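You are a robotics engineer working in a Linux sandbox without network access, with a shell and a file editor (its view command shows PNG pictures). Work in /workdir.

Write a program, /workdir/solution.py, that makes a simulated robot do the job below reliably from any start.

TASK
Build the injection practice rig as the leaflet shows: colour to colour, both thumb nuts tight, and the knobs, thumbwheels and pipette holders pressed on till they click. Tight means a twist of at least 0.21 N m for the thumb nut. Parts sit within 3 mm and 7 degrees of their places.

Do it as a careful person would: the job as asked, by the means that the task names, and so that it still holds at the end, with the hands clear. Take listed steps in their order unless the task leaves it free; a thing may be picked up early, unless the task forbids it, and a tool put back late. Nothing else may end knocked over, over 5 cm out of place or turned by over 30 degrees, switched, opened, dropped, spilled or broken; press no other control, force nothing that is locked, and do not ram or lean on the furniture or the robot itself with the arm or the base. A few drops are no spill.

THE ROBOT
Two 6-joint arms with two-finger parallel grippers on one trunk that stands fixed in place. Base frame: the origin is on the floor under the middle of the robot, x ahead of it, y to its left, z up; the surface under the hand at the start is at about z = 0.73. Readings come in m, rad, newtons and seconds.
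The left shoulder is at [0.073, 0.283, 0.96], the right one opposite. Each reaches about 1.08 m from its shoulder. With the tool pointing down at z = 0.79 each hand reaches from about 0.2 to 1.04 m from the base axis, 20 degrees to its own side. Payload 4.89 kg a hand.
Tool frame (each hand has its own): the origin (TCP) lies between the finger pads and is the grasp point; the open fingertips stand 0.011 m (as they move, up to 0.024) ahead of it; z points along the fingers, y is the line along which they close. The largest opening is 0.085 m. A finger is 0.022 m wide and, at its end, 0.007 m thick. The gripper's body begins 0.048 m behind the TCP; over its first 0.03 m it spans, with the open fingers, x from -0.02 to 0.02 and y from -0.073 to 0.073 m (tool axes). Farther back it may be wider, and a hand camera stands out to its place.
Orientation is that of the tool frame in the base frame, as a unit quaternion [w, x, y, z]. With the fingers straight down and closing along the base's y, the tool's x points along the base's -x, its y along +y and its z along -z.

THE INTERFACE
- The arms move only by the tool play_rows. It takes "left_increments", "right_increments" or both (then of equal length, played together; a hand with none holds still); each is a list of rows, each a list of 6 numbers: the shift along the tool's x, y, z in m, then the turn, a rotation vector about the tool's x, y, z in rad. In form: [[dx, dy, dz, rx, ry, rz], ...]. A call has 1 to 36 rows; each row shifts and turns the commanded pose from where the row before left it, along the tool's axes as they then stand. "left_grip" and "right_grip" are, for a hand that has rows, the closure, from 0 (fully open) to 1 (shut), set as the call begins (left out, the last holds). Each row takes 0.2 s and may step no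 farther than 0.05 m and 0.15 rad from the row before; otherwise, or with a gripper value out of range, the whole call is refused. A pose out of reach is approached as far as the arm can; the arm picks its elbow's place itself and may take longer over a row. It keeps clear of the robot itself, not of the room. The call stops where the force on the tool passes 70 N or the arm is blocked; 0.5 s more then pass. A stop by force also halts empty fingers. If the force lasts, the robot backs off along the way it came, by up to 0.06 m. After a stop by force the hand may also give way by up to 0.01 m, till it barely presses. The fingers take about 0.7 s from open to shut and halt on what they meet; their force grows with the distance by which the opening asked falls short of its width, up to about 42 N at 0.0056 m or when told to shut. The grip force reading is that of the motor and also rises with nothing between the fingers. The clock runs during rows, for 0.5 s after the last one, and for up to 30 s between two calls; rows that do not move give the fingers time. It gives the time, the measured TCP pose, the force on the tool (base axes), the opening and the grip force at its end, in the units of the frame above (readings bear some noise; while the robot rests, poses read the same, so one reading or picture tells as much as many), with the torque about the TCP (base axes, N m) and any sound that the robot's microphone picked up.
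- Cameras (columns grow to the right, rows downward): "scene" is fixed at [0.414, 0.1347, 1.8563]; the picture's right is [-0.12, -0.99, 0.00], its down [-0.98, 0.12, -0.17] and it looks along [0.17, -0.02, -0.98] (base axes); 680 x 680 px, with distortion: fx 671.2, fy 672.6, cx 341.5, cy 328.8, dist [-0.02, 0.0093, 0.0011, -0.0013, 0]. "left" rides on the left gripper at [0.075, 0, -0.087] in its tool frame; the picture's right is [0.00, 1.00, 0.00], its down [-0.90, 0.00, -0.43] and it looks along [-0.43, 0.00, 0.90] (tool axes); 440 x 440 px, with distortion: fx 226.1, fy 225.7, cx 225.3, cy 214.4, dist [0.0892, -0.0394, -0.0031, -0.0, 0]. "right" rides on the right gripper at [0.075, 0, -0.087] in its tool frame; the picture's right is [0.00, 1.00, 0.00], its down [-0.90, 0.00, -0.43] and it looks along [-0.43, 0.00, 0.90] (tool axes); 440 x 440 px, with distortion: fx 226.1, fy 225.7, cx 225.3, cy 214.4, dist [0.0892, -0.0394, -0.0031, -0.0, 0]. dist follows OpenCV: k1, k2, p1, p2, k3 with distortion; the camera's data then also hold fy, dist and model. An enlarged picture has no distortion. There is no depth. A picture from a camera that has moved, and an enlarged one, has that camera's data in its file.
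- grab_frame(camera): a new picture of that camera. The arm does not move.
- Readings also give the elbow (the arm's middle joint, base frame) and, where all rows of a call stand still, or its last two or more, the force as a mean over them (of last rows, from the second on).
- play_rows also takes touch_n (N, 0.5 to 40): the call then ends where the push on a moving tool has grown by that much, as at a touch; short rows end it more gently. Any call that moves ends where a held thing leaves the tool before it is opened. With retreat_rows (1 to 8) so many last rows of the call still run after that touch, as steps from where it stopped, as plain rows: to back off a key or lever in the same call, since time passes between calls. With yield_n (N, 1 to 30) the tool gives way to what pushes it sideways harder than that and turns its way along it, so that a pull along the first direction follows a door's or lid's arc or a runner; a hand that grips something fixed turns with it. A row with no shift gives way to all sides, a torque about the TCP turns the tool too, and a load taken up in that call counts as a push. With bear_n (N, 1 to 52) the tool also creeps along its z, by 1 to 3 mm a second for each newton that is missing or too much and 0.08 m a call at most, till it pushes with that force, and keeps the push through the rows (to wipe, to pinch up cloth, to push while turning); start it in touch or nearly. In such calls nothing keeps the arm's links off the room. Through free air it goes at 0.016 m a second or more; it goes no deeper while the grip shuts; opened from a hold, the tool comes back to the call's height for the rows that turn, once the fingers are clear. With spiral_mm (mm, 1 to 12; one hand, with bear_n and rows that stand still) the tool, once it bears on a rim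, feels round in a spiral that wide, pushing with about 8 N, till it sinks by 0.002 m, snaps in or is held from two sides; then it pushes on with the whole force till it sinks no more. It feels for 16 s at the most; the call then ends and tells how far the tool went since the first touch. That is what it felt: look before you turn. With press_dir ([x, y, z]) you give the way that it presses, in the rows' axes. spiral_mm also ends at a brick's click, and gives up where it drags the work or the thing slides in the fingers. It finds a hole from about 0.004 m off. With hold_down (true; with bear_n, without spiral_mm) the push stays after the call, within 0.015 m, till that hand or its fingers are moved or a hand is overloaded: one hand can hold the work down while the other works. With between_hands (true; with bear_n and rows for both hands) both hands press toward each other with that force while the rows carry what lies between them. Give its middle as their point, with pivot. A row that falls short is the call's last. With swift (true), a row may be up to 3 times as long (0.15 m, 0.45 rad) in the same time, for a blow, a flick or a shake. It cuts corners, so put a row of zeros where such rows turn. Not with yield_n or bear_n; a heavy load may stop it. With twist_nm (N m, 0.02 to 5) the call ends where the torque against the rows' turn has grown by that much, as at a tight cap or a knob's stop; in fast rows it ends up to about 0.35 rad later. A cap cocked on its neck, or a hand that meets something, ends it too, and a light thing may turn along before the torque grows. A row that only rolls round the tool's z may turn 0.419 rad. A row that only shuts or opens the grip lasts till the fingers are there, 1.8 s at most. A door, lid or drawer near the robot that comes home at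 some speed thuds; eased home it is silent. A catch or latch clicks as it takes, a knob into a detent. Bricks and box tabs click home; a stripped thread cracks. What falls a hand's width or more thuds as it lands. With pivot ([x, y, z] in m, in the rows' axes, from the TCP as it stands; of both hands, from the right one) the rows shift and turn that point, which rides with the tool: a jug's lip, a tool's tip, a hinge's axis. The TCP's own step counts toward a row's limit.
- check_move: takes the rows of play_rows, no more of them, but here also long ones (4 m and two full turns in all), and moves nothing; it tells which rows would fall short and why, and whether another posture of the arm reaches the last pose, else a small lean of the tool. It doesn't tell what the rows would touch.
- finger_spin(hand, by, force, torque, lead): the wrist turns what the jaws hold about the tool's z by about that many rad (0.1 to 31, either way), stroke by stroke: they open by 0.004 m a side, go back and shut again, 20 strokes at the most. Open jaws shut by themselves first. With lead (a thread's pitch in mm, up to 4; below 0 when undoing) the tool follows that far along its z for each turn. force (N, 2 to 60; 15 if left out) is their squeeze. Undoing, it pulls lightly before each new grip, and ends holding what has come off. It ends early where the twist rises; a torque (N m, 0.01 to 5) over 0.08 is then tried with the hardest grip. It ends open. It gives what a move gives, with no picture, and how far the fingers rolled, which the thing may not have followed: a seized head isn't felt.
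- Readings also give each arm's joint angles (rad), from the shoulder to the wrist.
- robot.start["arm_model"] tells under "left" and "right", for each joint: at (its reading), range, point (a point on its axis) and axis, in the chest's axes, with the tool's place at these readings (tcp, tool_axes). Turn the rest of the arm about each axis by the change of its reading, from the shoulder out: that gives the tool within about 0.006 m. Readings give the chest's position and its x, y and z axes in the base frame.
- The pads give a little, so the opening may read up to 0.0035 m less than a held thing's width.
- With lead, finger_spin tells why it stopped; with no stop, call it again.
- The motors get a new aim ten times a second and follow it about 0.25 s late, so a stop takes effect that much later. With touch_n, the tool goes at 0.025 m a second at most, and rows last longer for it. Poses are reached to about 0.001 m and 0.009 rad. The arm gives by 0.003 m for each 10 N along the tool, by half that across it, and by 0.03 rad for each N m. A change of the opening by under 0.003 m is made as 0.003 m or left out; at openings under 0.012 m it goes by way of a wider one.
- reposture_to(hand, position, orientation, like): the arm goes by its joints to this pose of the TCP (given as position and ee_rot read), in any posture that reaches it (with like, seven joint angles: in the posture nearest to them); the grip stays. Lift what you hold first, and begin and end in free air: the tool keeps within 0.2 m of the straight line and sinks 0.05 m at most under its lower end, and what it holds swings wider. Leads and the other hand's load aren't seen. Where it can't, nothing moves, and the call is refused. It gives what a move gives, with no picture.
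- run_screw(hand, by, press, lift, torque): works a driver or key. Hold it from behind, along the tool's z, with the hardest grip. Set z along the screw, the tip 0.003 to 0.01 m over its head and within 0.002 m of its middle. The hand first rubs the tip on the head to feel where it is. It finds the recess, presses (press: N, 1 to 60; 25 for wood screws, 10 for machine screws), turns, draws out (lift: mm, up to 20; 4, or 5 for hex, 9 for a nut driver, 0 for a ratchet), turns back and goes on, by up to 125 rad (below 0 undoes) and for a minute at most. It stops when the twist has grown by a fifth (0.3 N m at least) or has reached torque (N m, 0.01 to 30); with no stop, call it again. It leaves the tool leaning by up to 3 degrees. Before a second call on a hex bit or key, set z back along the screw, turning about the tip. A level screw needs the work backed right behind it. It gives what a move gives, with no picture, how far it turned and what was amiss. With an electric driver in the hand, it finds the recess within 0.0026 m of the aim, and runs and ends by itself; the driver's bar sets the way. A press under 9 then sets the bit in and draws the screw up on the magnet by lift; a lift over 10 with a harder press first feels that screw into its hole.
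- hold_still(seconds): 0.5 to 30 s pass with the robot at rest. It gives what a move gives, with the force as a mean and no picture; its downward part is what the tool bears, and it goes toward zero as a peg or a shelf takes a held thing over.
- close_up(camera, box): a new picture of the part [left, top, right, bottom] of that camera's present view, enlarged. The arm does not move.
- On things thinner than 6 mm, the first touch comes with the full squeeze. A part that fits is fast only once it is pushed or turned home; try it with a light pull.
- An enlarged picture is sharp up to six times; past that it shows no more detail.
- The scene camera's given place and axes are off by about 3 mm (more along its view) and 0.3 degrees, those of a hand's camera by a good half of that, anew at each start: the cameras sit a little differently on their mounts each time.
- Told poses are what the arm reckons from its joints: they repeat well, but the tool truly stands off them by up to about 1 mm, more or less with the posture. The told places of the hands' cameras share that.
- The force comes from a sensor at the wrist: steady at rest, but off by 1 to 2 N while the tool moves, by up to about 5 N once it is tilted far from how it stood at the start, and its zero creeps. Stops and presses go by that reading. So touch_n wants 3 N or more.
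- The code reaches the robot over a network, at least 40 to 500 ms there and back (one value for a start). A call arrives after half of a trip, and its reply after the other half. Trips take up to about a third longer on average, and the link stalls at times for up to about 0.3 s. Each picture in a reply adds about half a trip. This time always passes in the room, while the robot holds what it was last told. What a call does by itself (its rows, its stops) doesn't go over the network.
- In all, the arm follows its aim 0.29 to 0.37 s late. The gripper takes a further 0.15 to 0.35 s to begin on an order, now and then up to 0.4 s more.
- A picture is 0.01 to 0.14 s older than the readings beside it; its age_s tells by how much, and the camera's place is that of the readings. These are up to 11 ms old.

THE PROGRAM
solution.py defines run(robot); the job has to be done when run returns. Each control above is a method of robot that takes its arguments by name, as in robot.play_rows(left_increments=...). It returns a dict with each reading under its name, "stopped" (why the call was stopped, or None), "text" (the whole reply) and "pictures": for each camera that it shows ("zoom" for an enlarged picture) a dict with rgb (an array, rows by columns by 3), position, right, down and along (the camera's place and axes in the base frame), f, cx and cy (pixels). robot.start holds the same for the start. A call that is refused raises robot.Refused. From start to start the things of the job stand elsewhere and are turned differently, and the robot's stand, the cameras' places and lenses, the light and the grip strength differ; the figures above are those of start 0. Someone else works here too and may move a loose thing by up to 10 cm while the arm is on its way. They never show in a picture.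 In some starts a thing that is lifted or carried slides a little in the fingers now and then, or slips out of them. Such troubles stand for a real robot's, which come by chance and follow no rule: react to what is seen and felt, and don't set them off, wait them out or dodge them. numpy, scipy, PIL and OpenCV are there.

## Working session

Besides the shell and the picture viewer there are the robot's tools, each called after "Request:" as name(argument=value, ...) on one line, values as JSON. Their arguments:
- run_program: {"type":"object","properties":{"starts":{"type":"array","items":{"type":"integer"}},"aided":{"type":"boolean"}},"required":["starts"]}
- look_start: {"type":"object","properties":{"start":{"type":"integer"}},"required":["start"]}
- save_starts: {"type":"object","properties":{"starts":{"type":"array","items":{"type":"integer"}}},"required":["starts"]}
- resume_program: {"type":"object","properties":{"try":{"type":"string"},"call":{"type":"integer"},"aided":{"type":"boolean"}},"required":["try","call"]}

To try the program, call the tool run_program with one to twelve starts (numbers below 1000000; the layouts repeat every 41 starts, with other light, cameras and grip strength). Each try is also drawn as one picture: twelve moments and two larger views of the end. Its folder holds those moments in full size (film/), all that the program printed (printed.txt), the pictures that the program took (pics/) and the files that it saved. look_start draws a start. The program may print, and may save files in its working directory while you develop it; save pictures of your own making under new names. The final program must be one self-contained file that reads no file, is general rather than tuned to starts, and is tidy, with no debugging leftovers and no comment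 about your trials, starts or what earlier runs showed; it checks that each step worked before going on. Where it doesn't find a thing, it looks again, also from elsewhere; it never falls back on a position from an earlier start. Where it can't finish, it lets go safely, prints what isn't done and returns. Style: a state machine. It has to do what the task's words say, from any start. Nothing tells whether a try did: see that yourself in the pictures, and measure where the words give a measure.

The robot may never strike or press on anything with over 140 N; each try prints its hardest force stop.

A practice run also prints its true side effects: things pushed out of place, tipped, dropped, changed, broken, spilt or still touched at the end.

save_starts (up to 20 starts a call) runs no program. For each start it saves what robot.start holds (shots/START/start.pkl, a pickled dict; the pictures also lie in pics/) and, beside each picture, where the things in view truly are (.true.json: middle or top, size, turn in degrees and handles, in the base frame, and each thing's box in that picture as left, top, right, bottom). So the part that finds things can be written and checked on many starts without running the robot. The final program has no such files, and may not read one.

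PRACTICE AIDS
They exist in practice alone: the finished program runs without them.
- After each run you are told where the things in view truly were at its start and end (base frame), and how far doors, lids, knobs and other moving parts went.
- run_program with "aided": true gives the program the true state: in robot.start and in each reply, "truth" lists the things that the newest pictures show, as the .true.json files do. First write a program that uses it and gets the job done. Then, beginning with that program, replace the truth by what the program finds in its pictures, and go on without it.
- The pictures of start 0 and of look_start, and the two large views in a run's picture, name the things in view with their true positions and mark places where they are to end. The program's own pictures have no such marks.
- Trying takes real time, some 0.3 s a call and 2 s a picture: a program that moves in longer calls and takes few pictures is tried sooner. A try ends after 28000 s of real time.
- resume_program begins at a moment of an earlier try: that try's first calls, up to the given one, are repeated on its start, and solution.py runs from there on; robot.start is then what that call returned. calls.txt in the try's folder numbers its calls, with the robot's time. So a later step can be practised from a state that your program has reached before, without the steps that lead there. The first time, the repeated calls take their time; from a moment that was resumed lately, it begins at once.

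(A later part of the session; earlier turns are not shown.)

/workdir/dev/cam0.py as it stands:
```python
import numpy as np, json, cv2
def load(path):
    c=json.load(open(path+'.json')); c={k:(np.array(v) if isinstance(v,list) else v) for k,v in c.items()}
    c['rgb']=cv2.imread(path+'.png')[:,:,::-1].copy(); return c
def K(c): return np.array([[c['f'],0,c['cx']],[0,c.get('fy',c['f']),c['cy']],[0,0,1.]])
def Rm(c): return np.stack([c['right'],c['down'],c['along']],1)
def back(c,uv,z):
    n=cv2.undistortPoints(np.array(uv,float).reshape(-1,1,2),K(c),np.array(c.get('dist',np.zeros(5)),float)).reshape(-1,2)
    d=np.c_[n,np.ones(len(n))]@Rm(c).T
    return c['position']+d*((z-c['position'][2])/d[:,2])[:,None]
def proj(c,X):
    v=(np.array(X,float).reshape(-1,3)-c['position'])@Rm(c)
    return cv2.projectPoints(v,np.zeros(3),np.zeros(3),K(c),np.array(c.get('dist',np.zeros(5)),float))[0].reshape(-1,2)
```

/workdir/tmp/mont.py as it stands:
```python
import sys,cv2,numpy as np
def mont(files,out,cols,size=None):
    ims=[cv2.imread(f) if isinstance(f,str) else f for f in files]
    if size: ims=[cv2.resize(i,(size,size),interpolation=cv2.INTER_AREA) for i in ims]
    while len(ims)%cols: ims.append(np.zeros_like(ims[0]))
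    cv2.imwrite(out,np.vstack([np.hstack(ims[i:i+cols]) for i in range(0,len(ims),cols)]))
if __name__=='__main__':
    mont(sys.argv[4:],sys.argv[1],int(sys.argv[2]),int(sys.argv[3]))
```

View /workdir/tmp/m0.png

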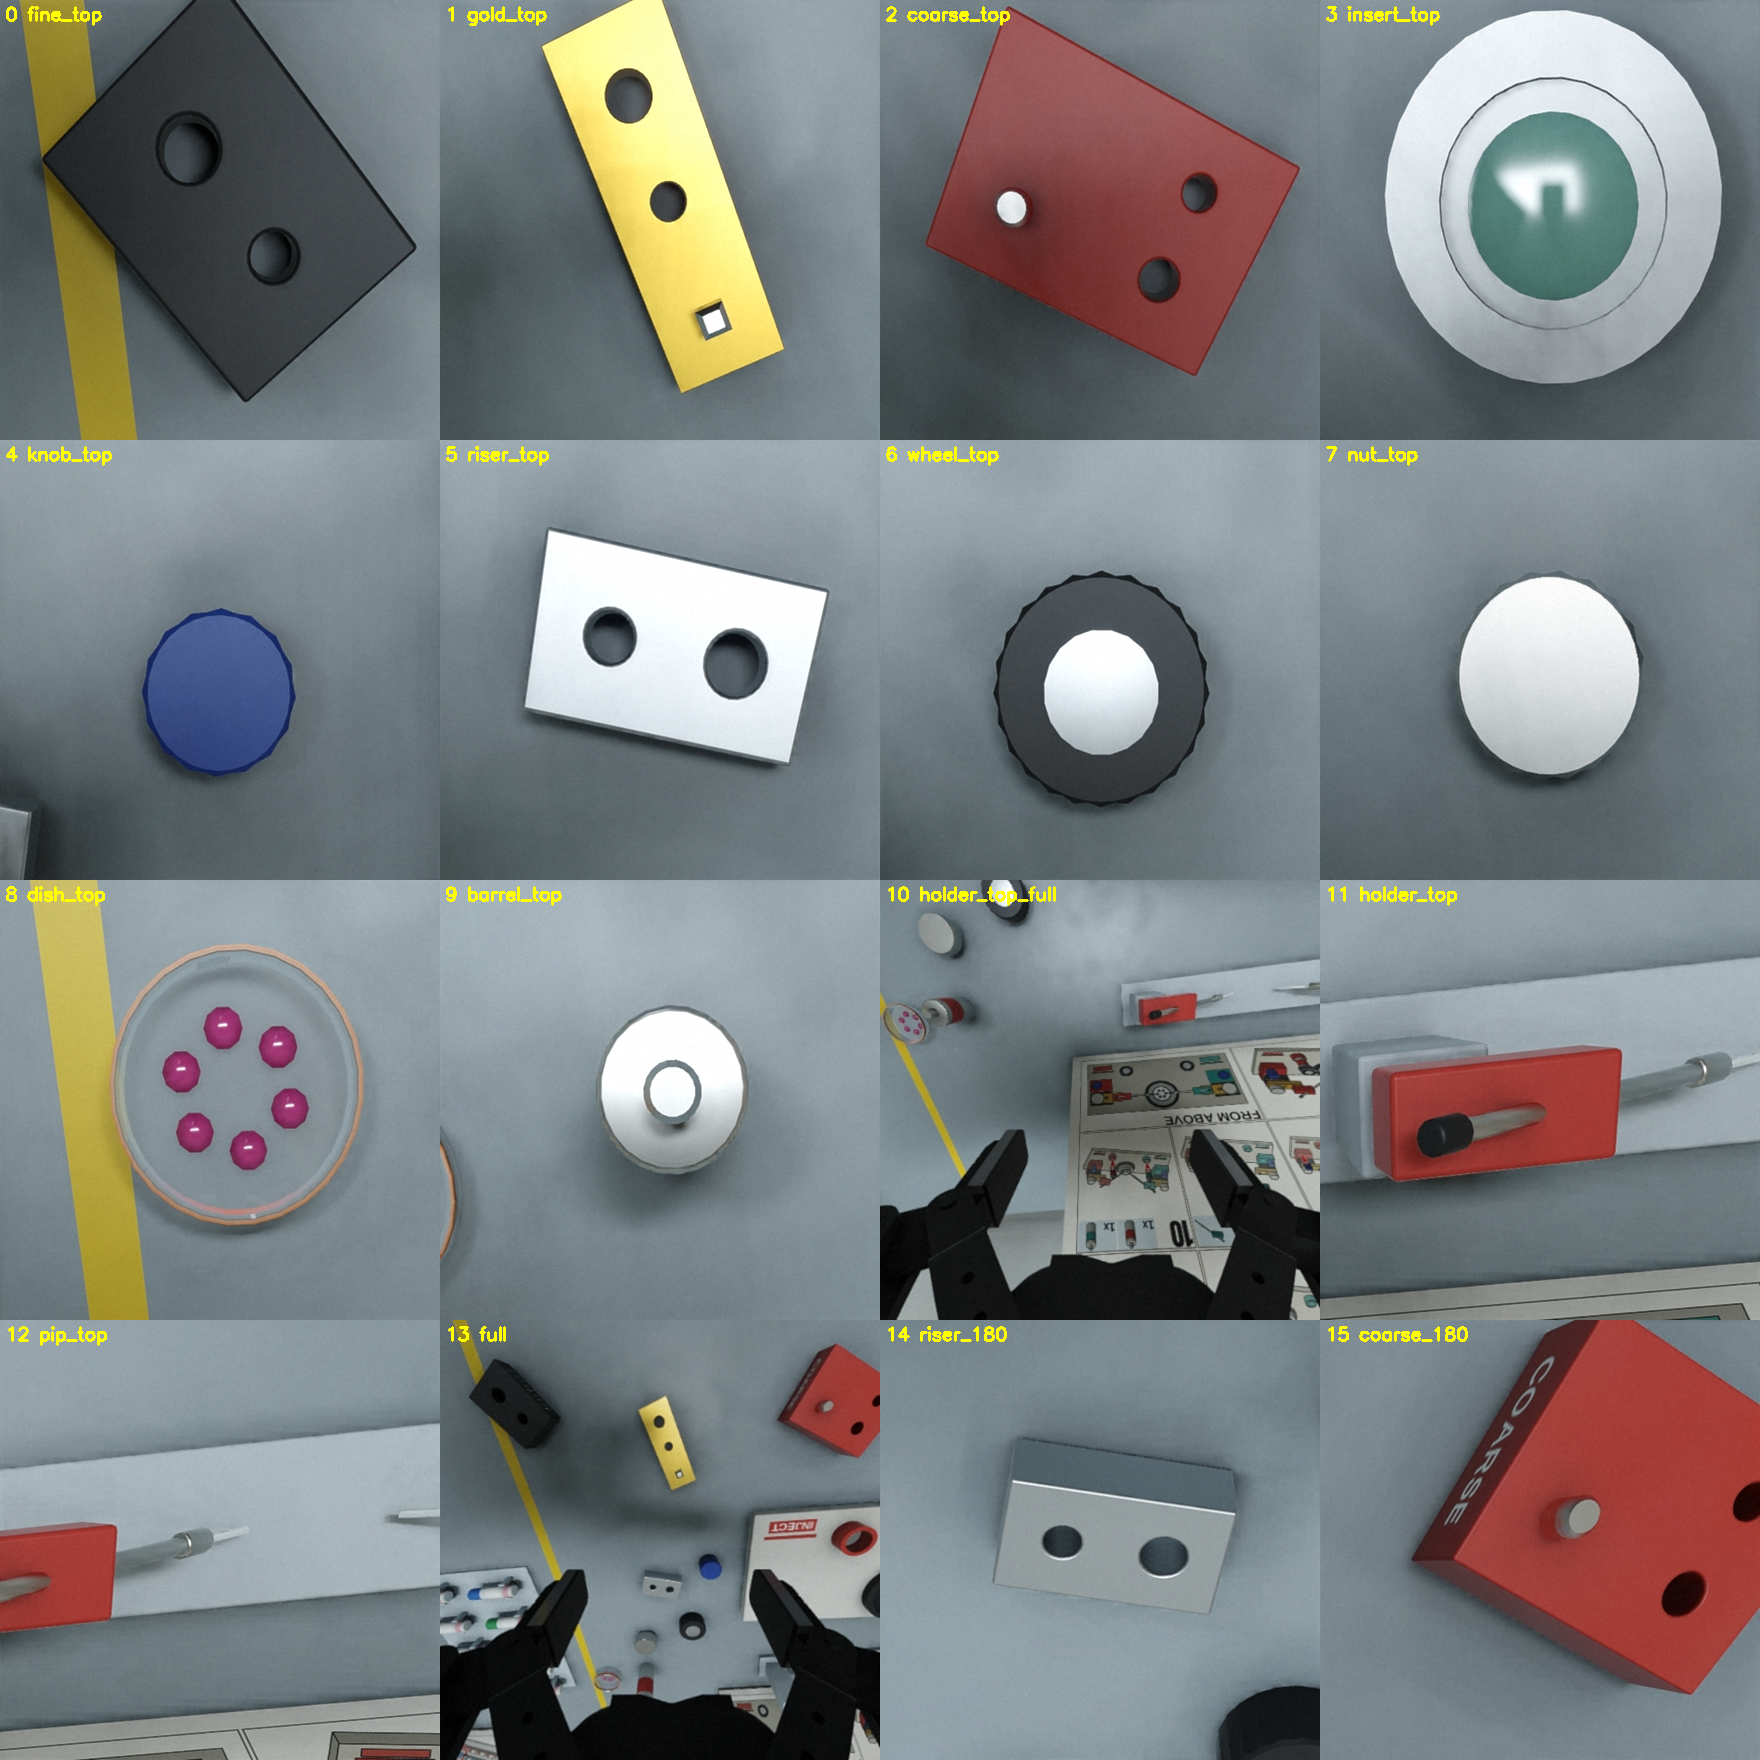

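View /workdir/tmp/m1.png

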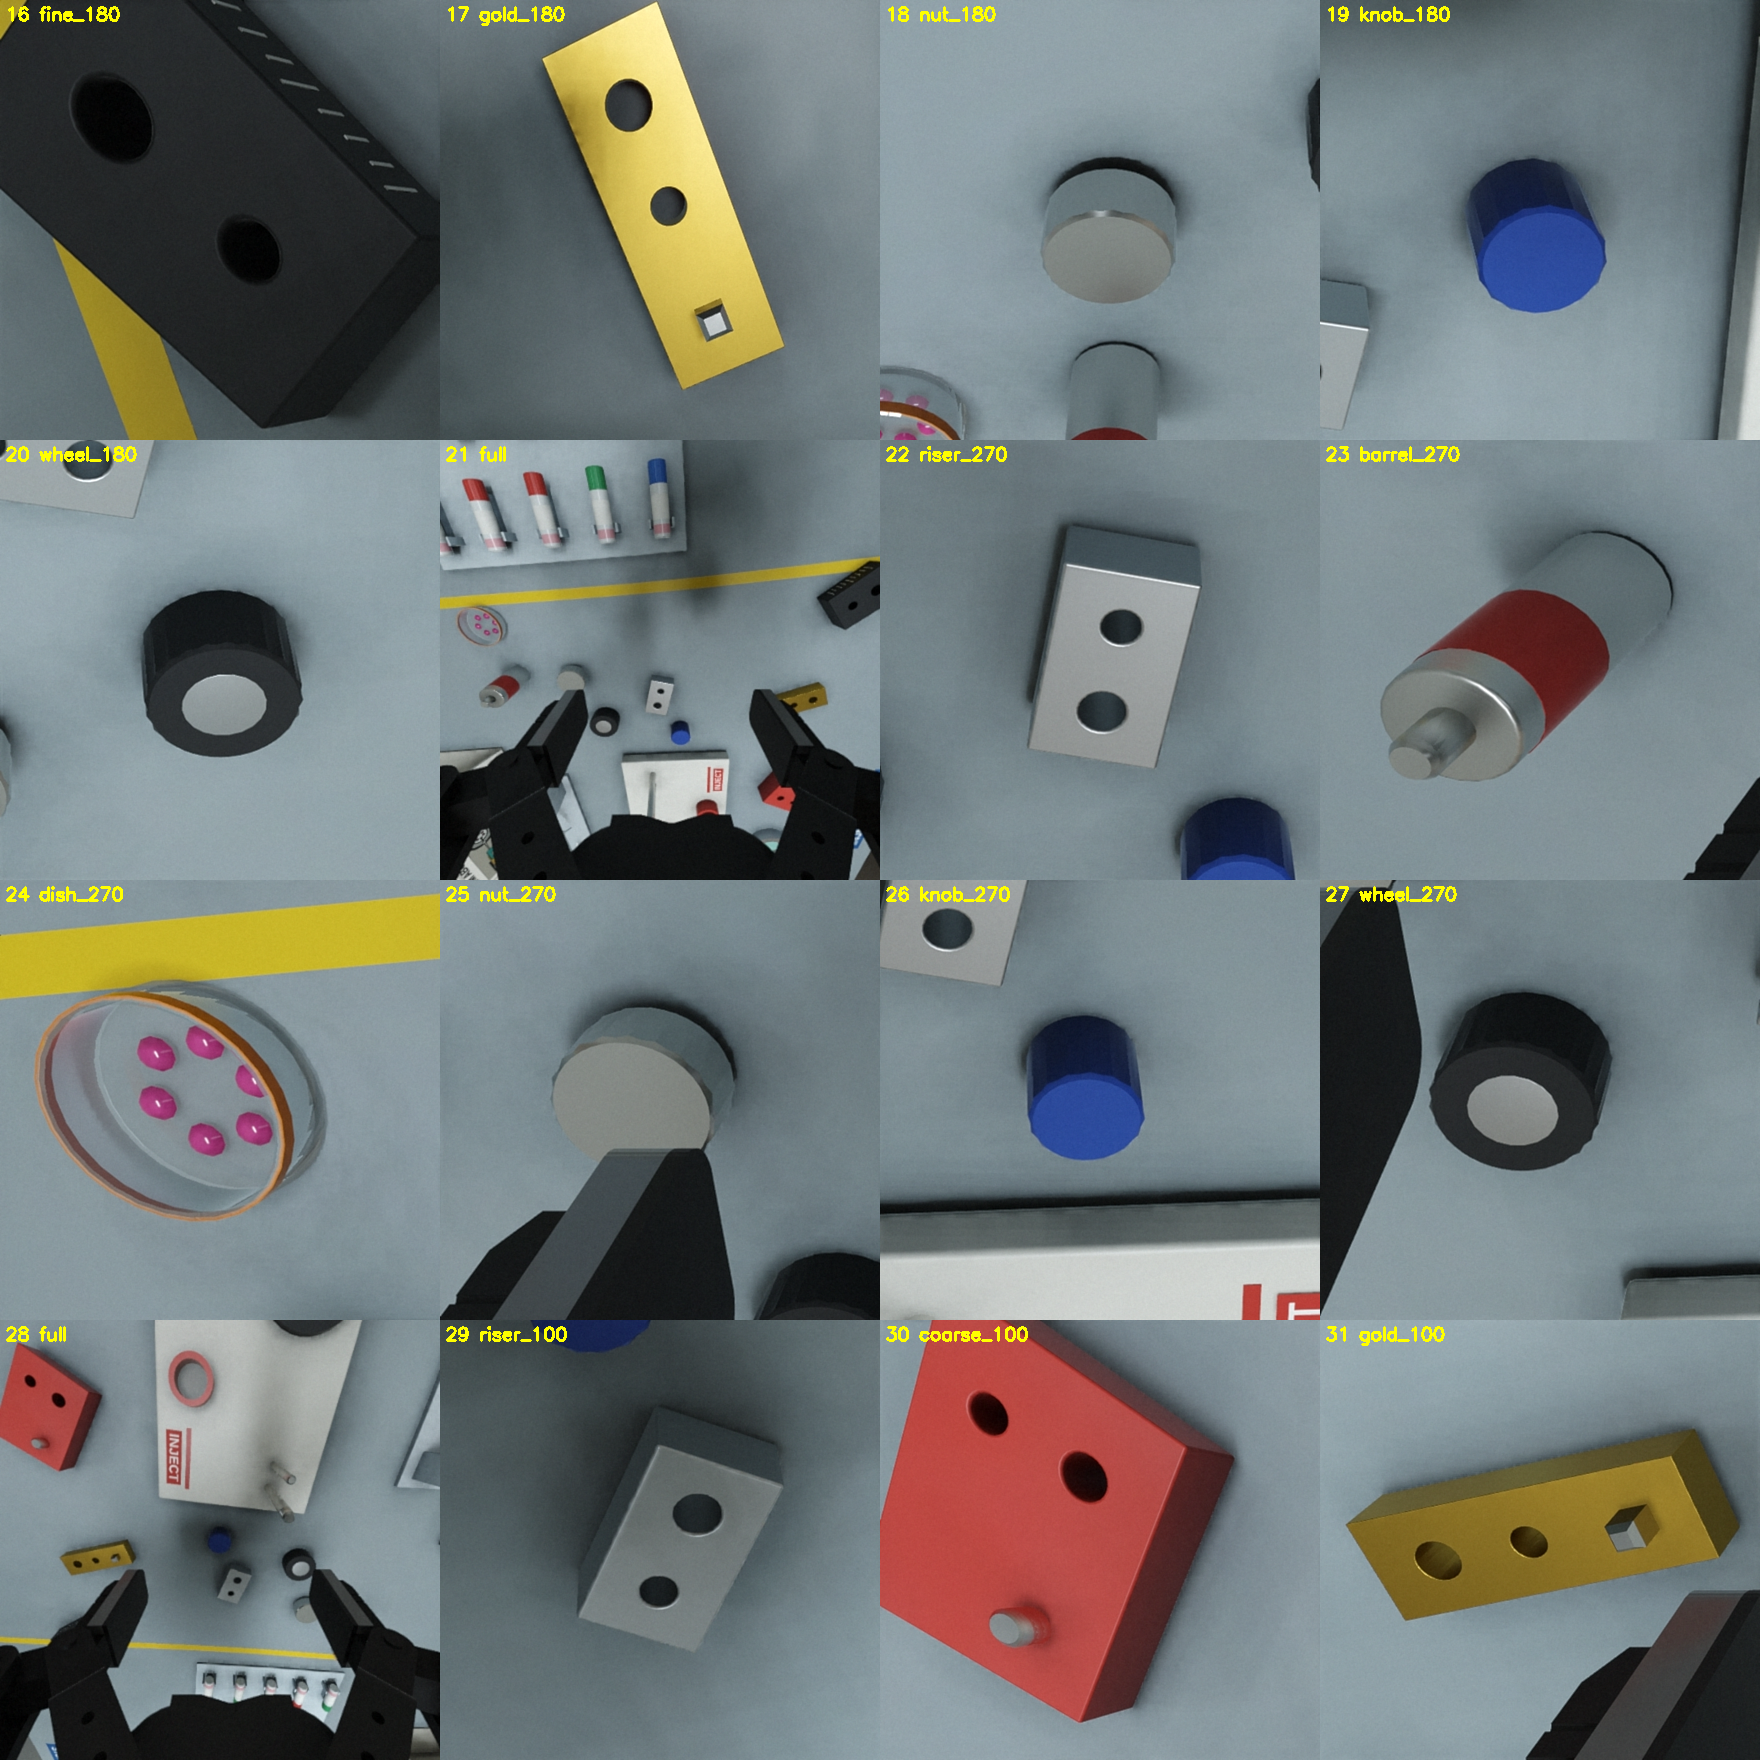

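View /workdir/tmp/m2.png

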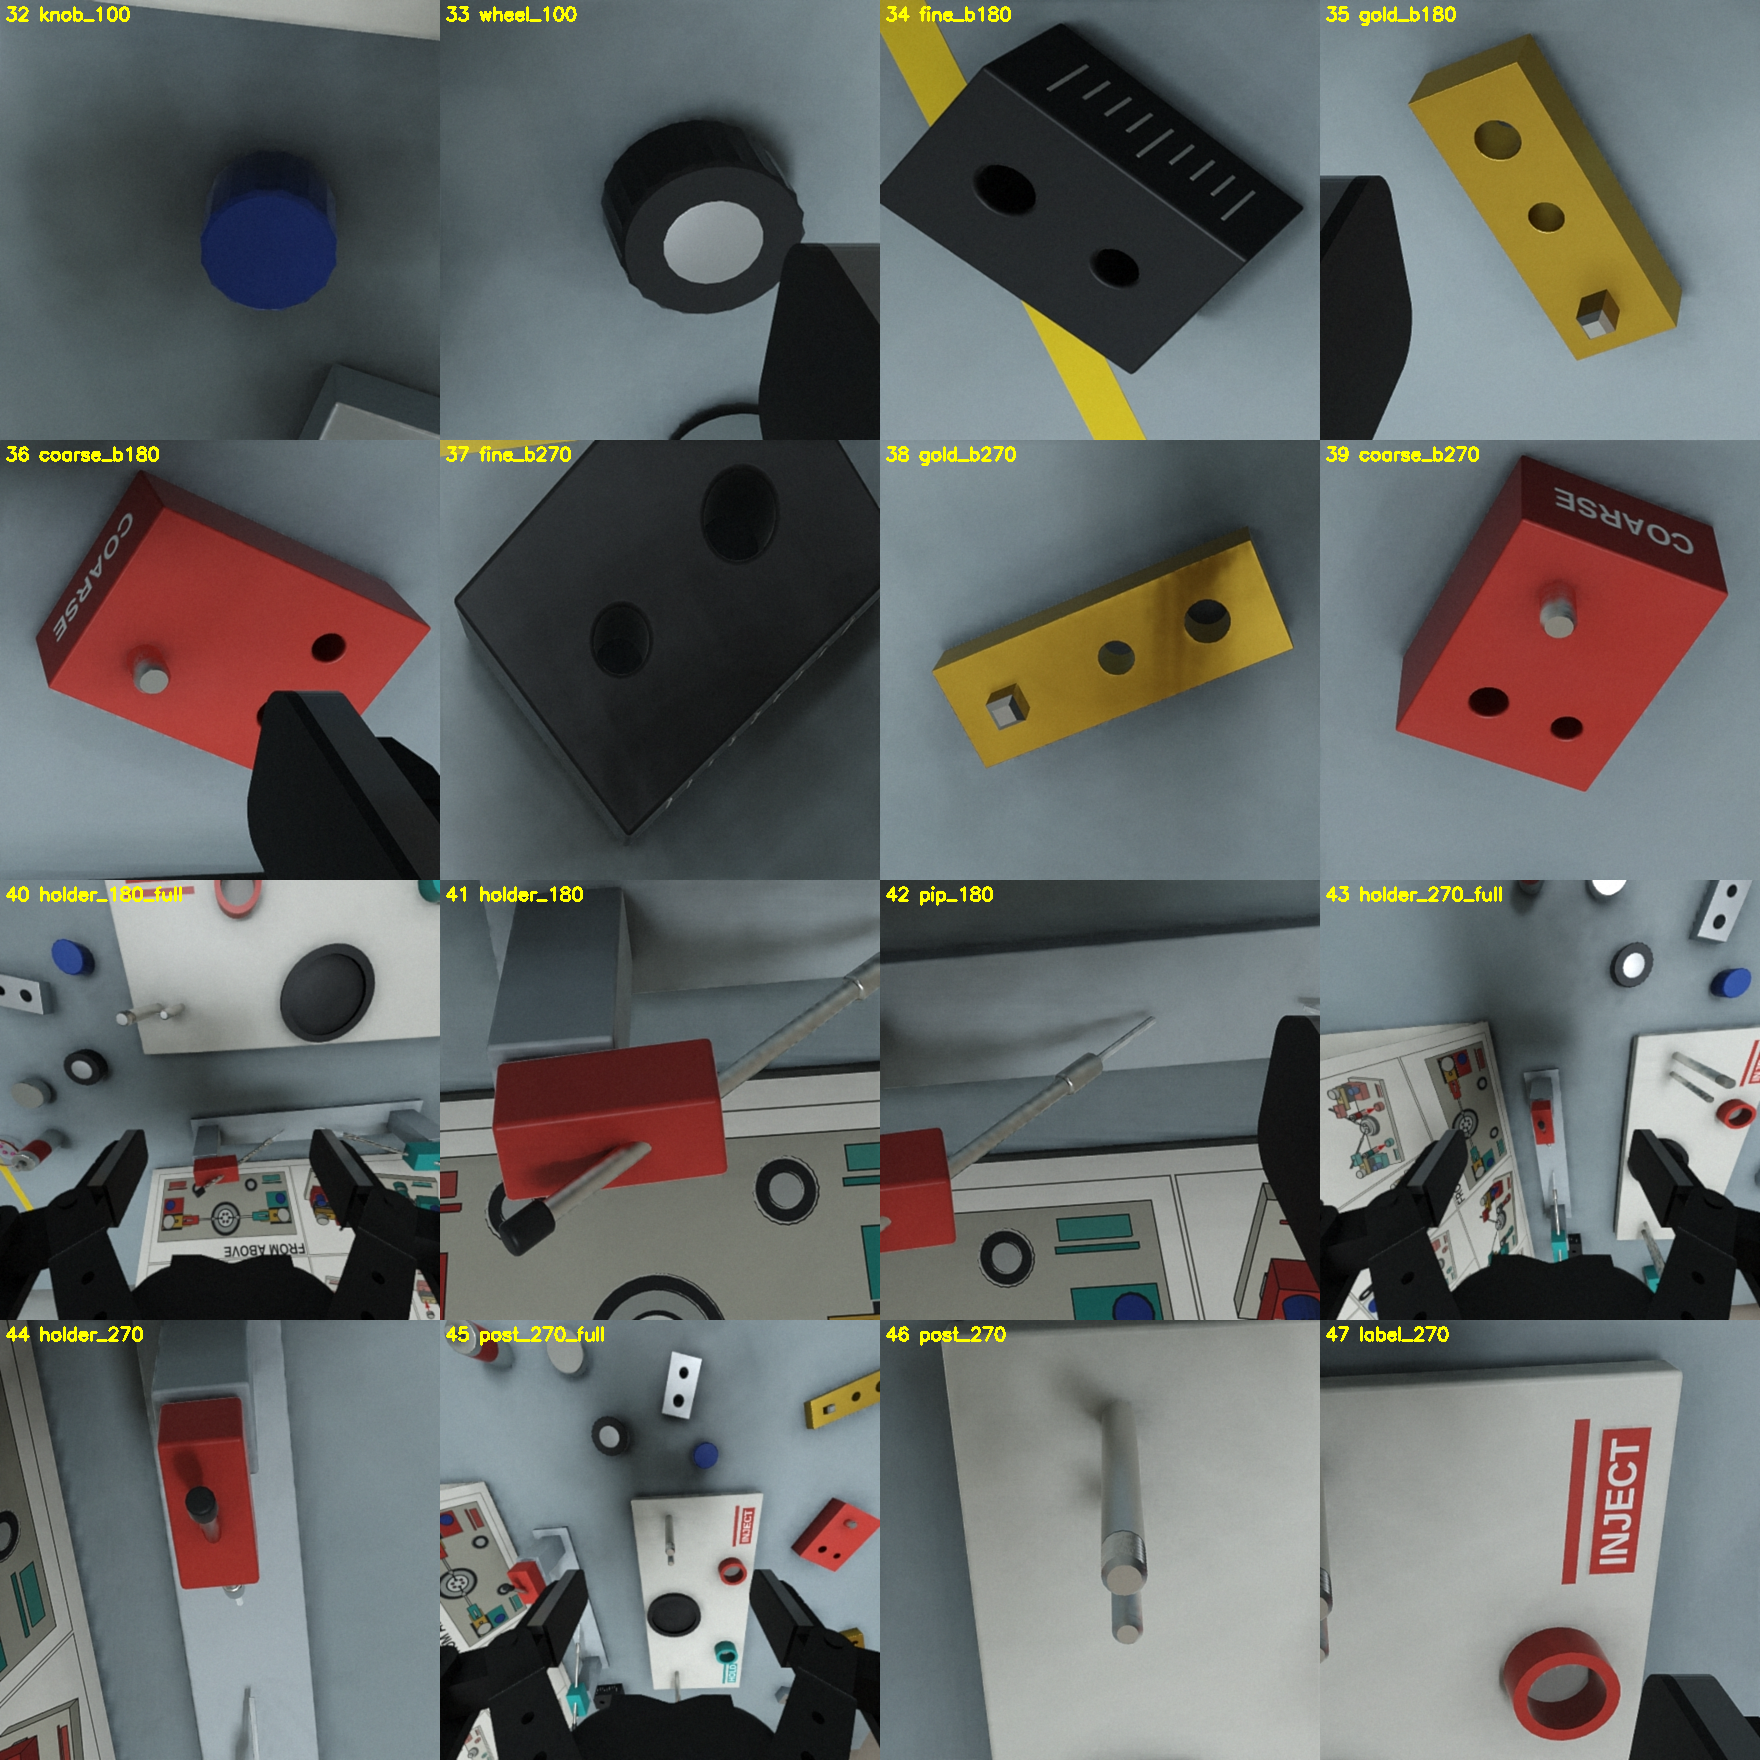

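```bash
cd /workdir; python3 - <<'E'
import pickle,cv2,sys,numpy as np
sys.path.insert(0,'/workdir/dev');sys.path.insert(0,'/workdir/tmp')
from cam0 import *
from mont import mont
L=pickle.load(open('/workdir/runs/005_start5/log.pkl','rb'))
def rect(c,ctr,yaw,z,half,res):
    n=int(2*half/res); g=(np.arange(n)-n/2)*res
    X,Y=np.meshgrid(g,-g); a=np.radians(yaw)
    P=np.stack([ctr[0]+X*np.cos(a)-Y*np.sin(a),ctr[1]+X*np.sin(a)+Y*np.cos(a),X*0+z],-1)
    uv=proj(c,P).reshape(n,n,2).astype(np.float32)
    im=cv2.remap(c['rgb'][:,:,::-1],uv[...,0],uv[...,1],cv2.INTER_CUBIC)
    for k in range(-int(half*100),int(half*100)+1):
        p=int(n/2+k*0.01/res)
        cv2.line(im,(p,0),(p,8),(0,255,255));cv2.line(im,(0,p),(8,p),(0,255,255))
        if k%2==0:
            cv2.putText(im,str(k*10),(p-8,20),0,0.35,(0,255,255));cv2.putText(im,str(-k*10),(10,p+4),0,0.35,(0,255,255))
    return im
a=rect(L[45]['pic'],(0.581,0.222),-87,0.742,0.18,0.0004)
b=rect(L[53]['pic'],(0.581,0.222),-87,0.742,0.18,0.0004)
cv2.imwrite('tmp/a.png',np.hstack([a,b])[200:700])
ims=[cv2.resize(L[i]['pic']['rgb'][:,:,::-1],(440,440)) for i in (48,50,51,52,54,55,56,58)]
im=np.vstack([np.hstack(ims[:4]),np.hstack(ims[4:])])
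cv2.imwrite('tmp/a.png',np.vstack([np.hstack([a,b])[200:700,:1760],im]))
E
```

```text
(no output)
```

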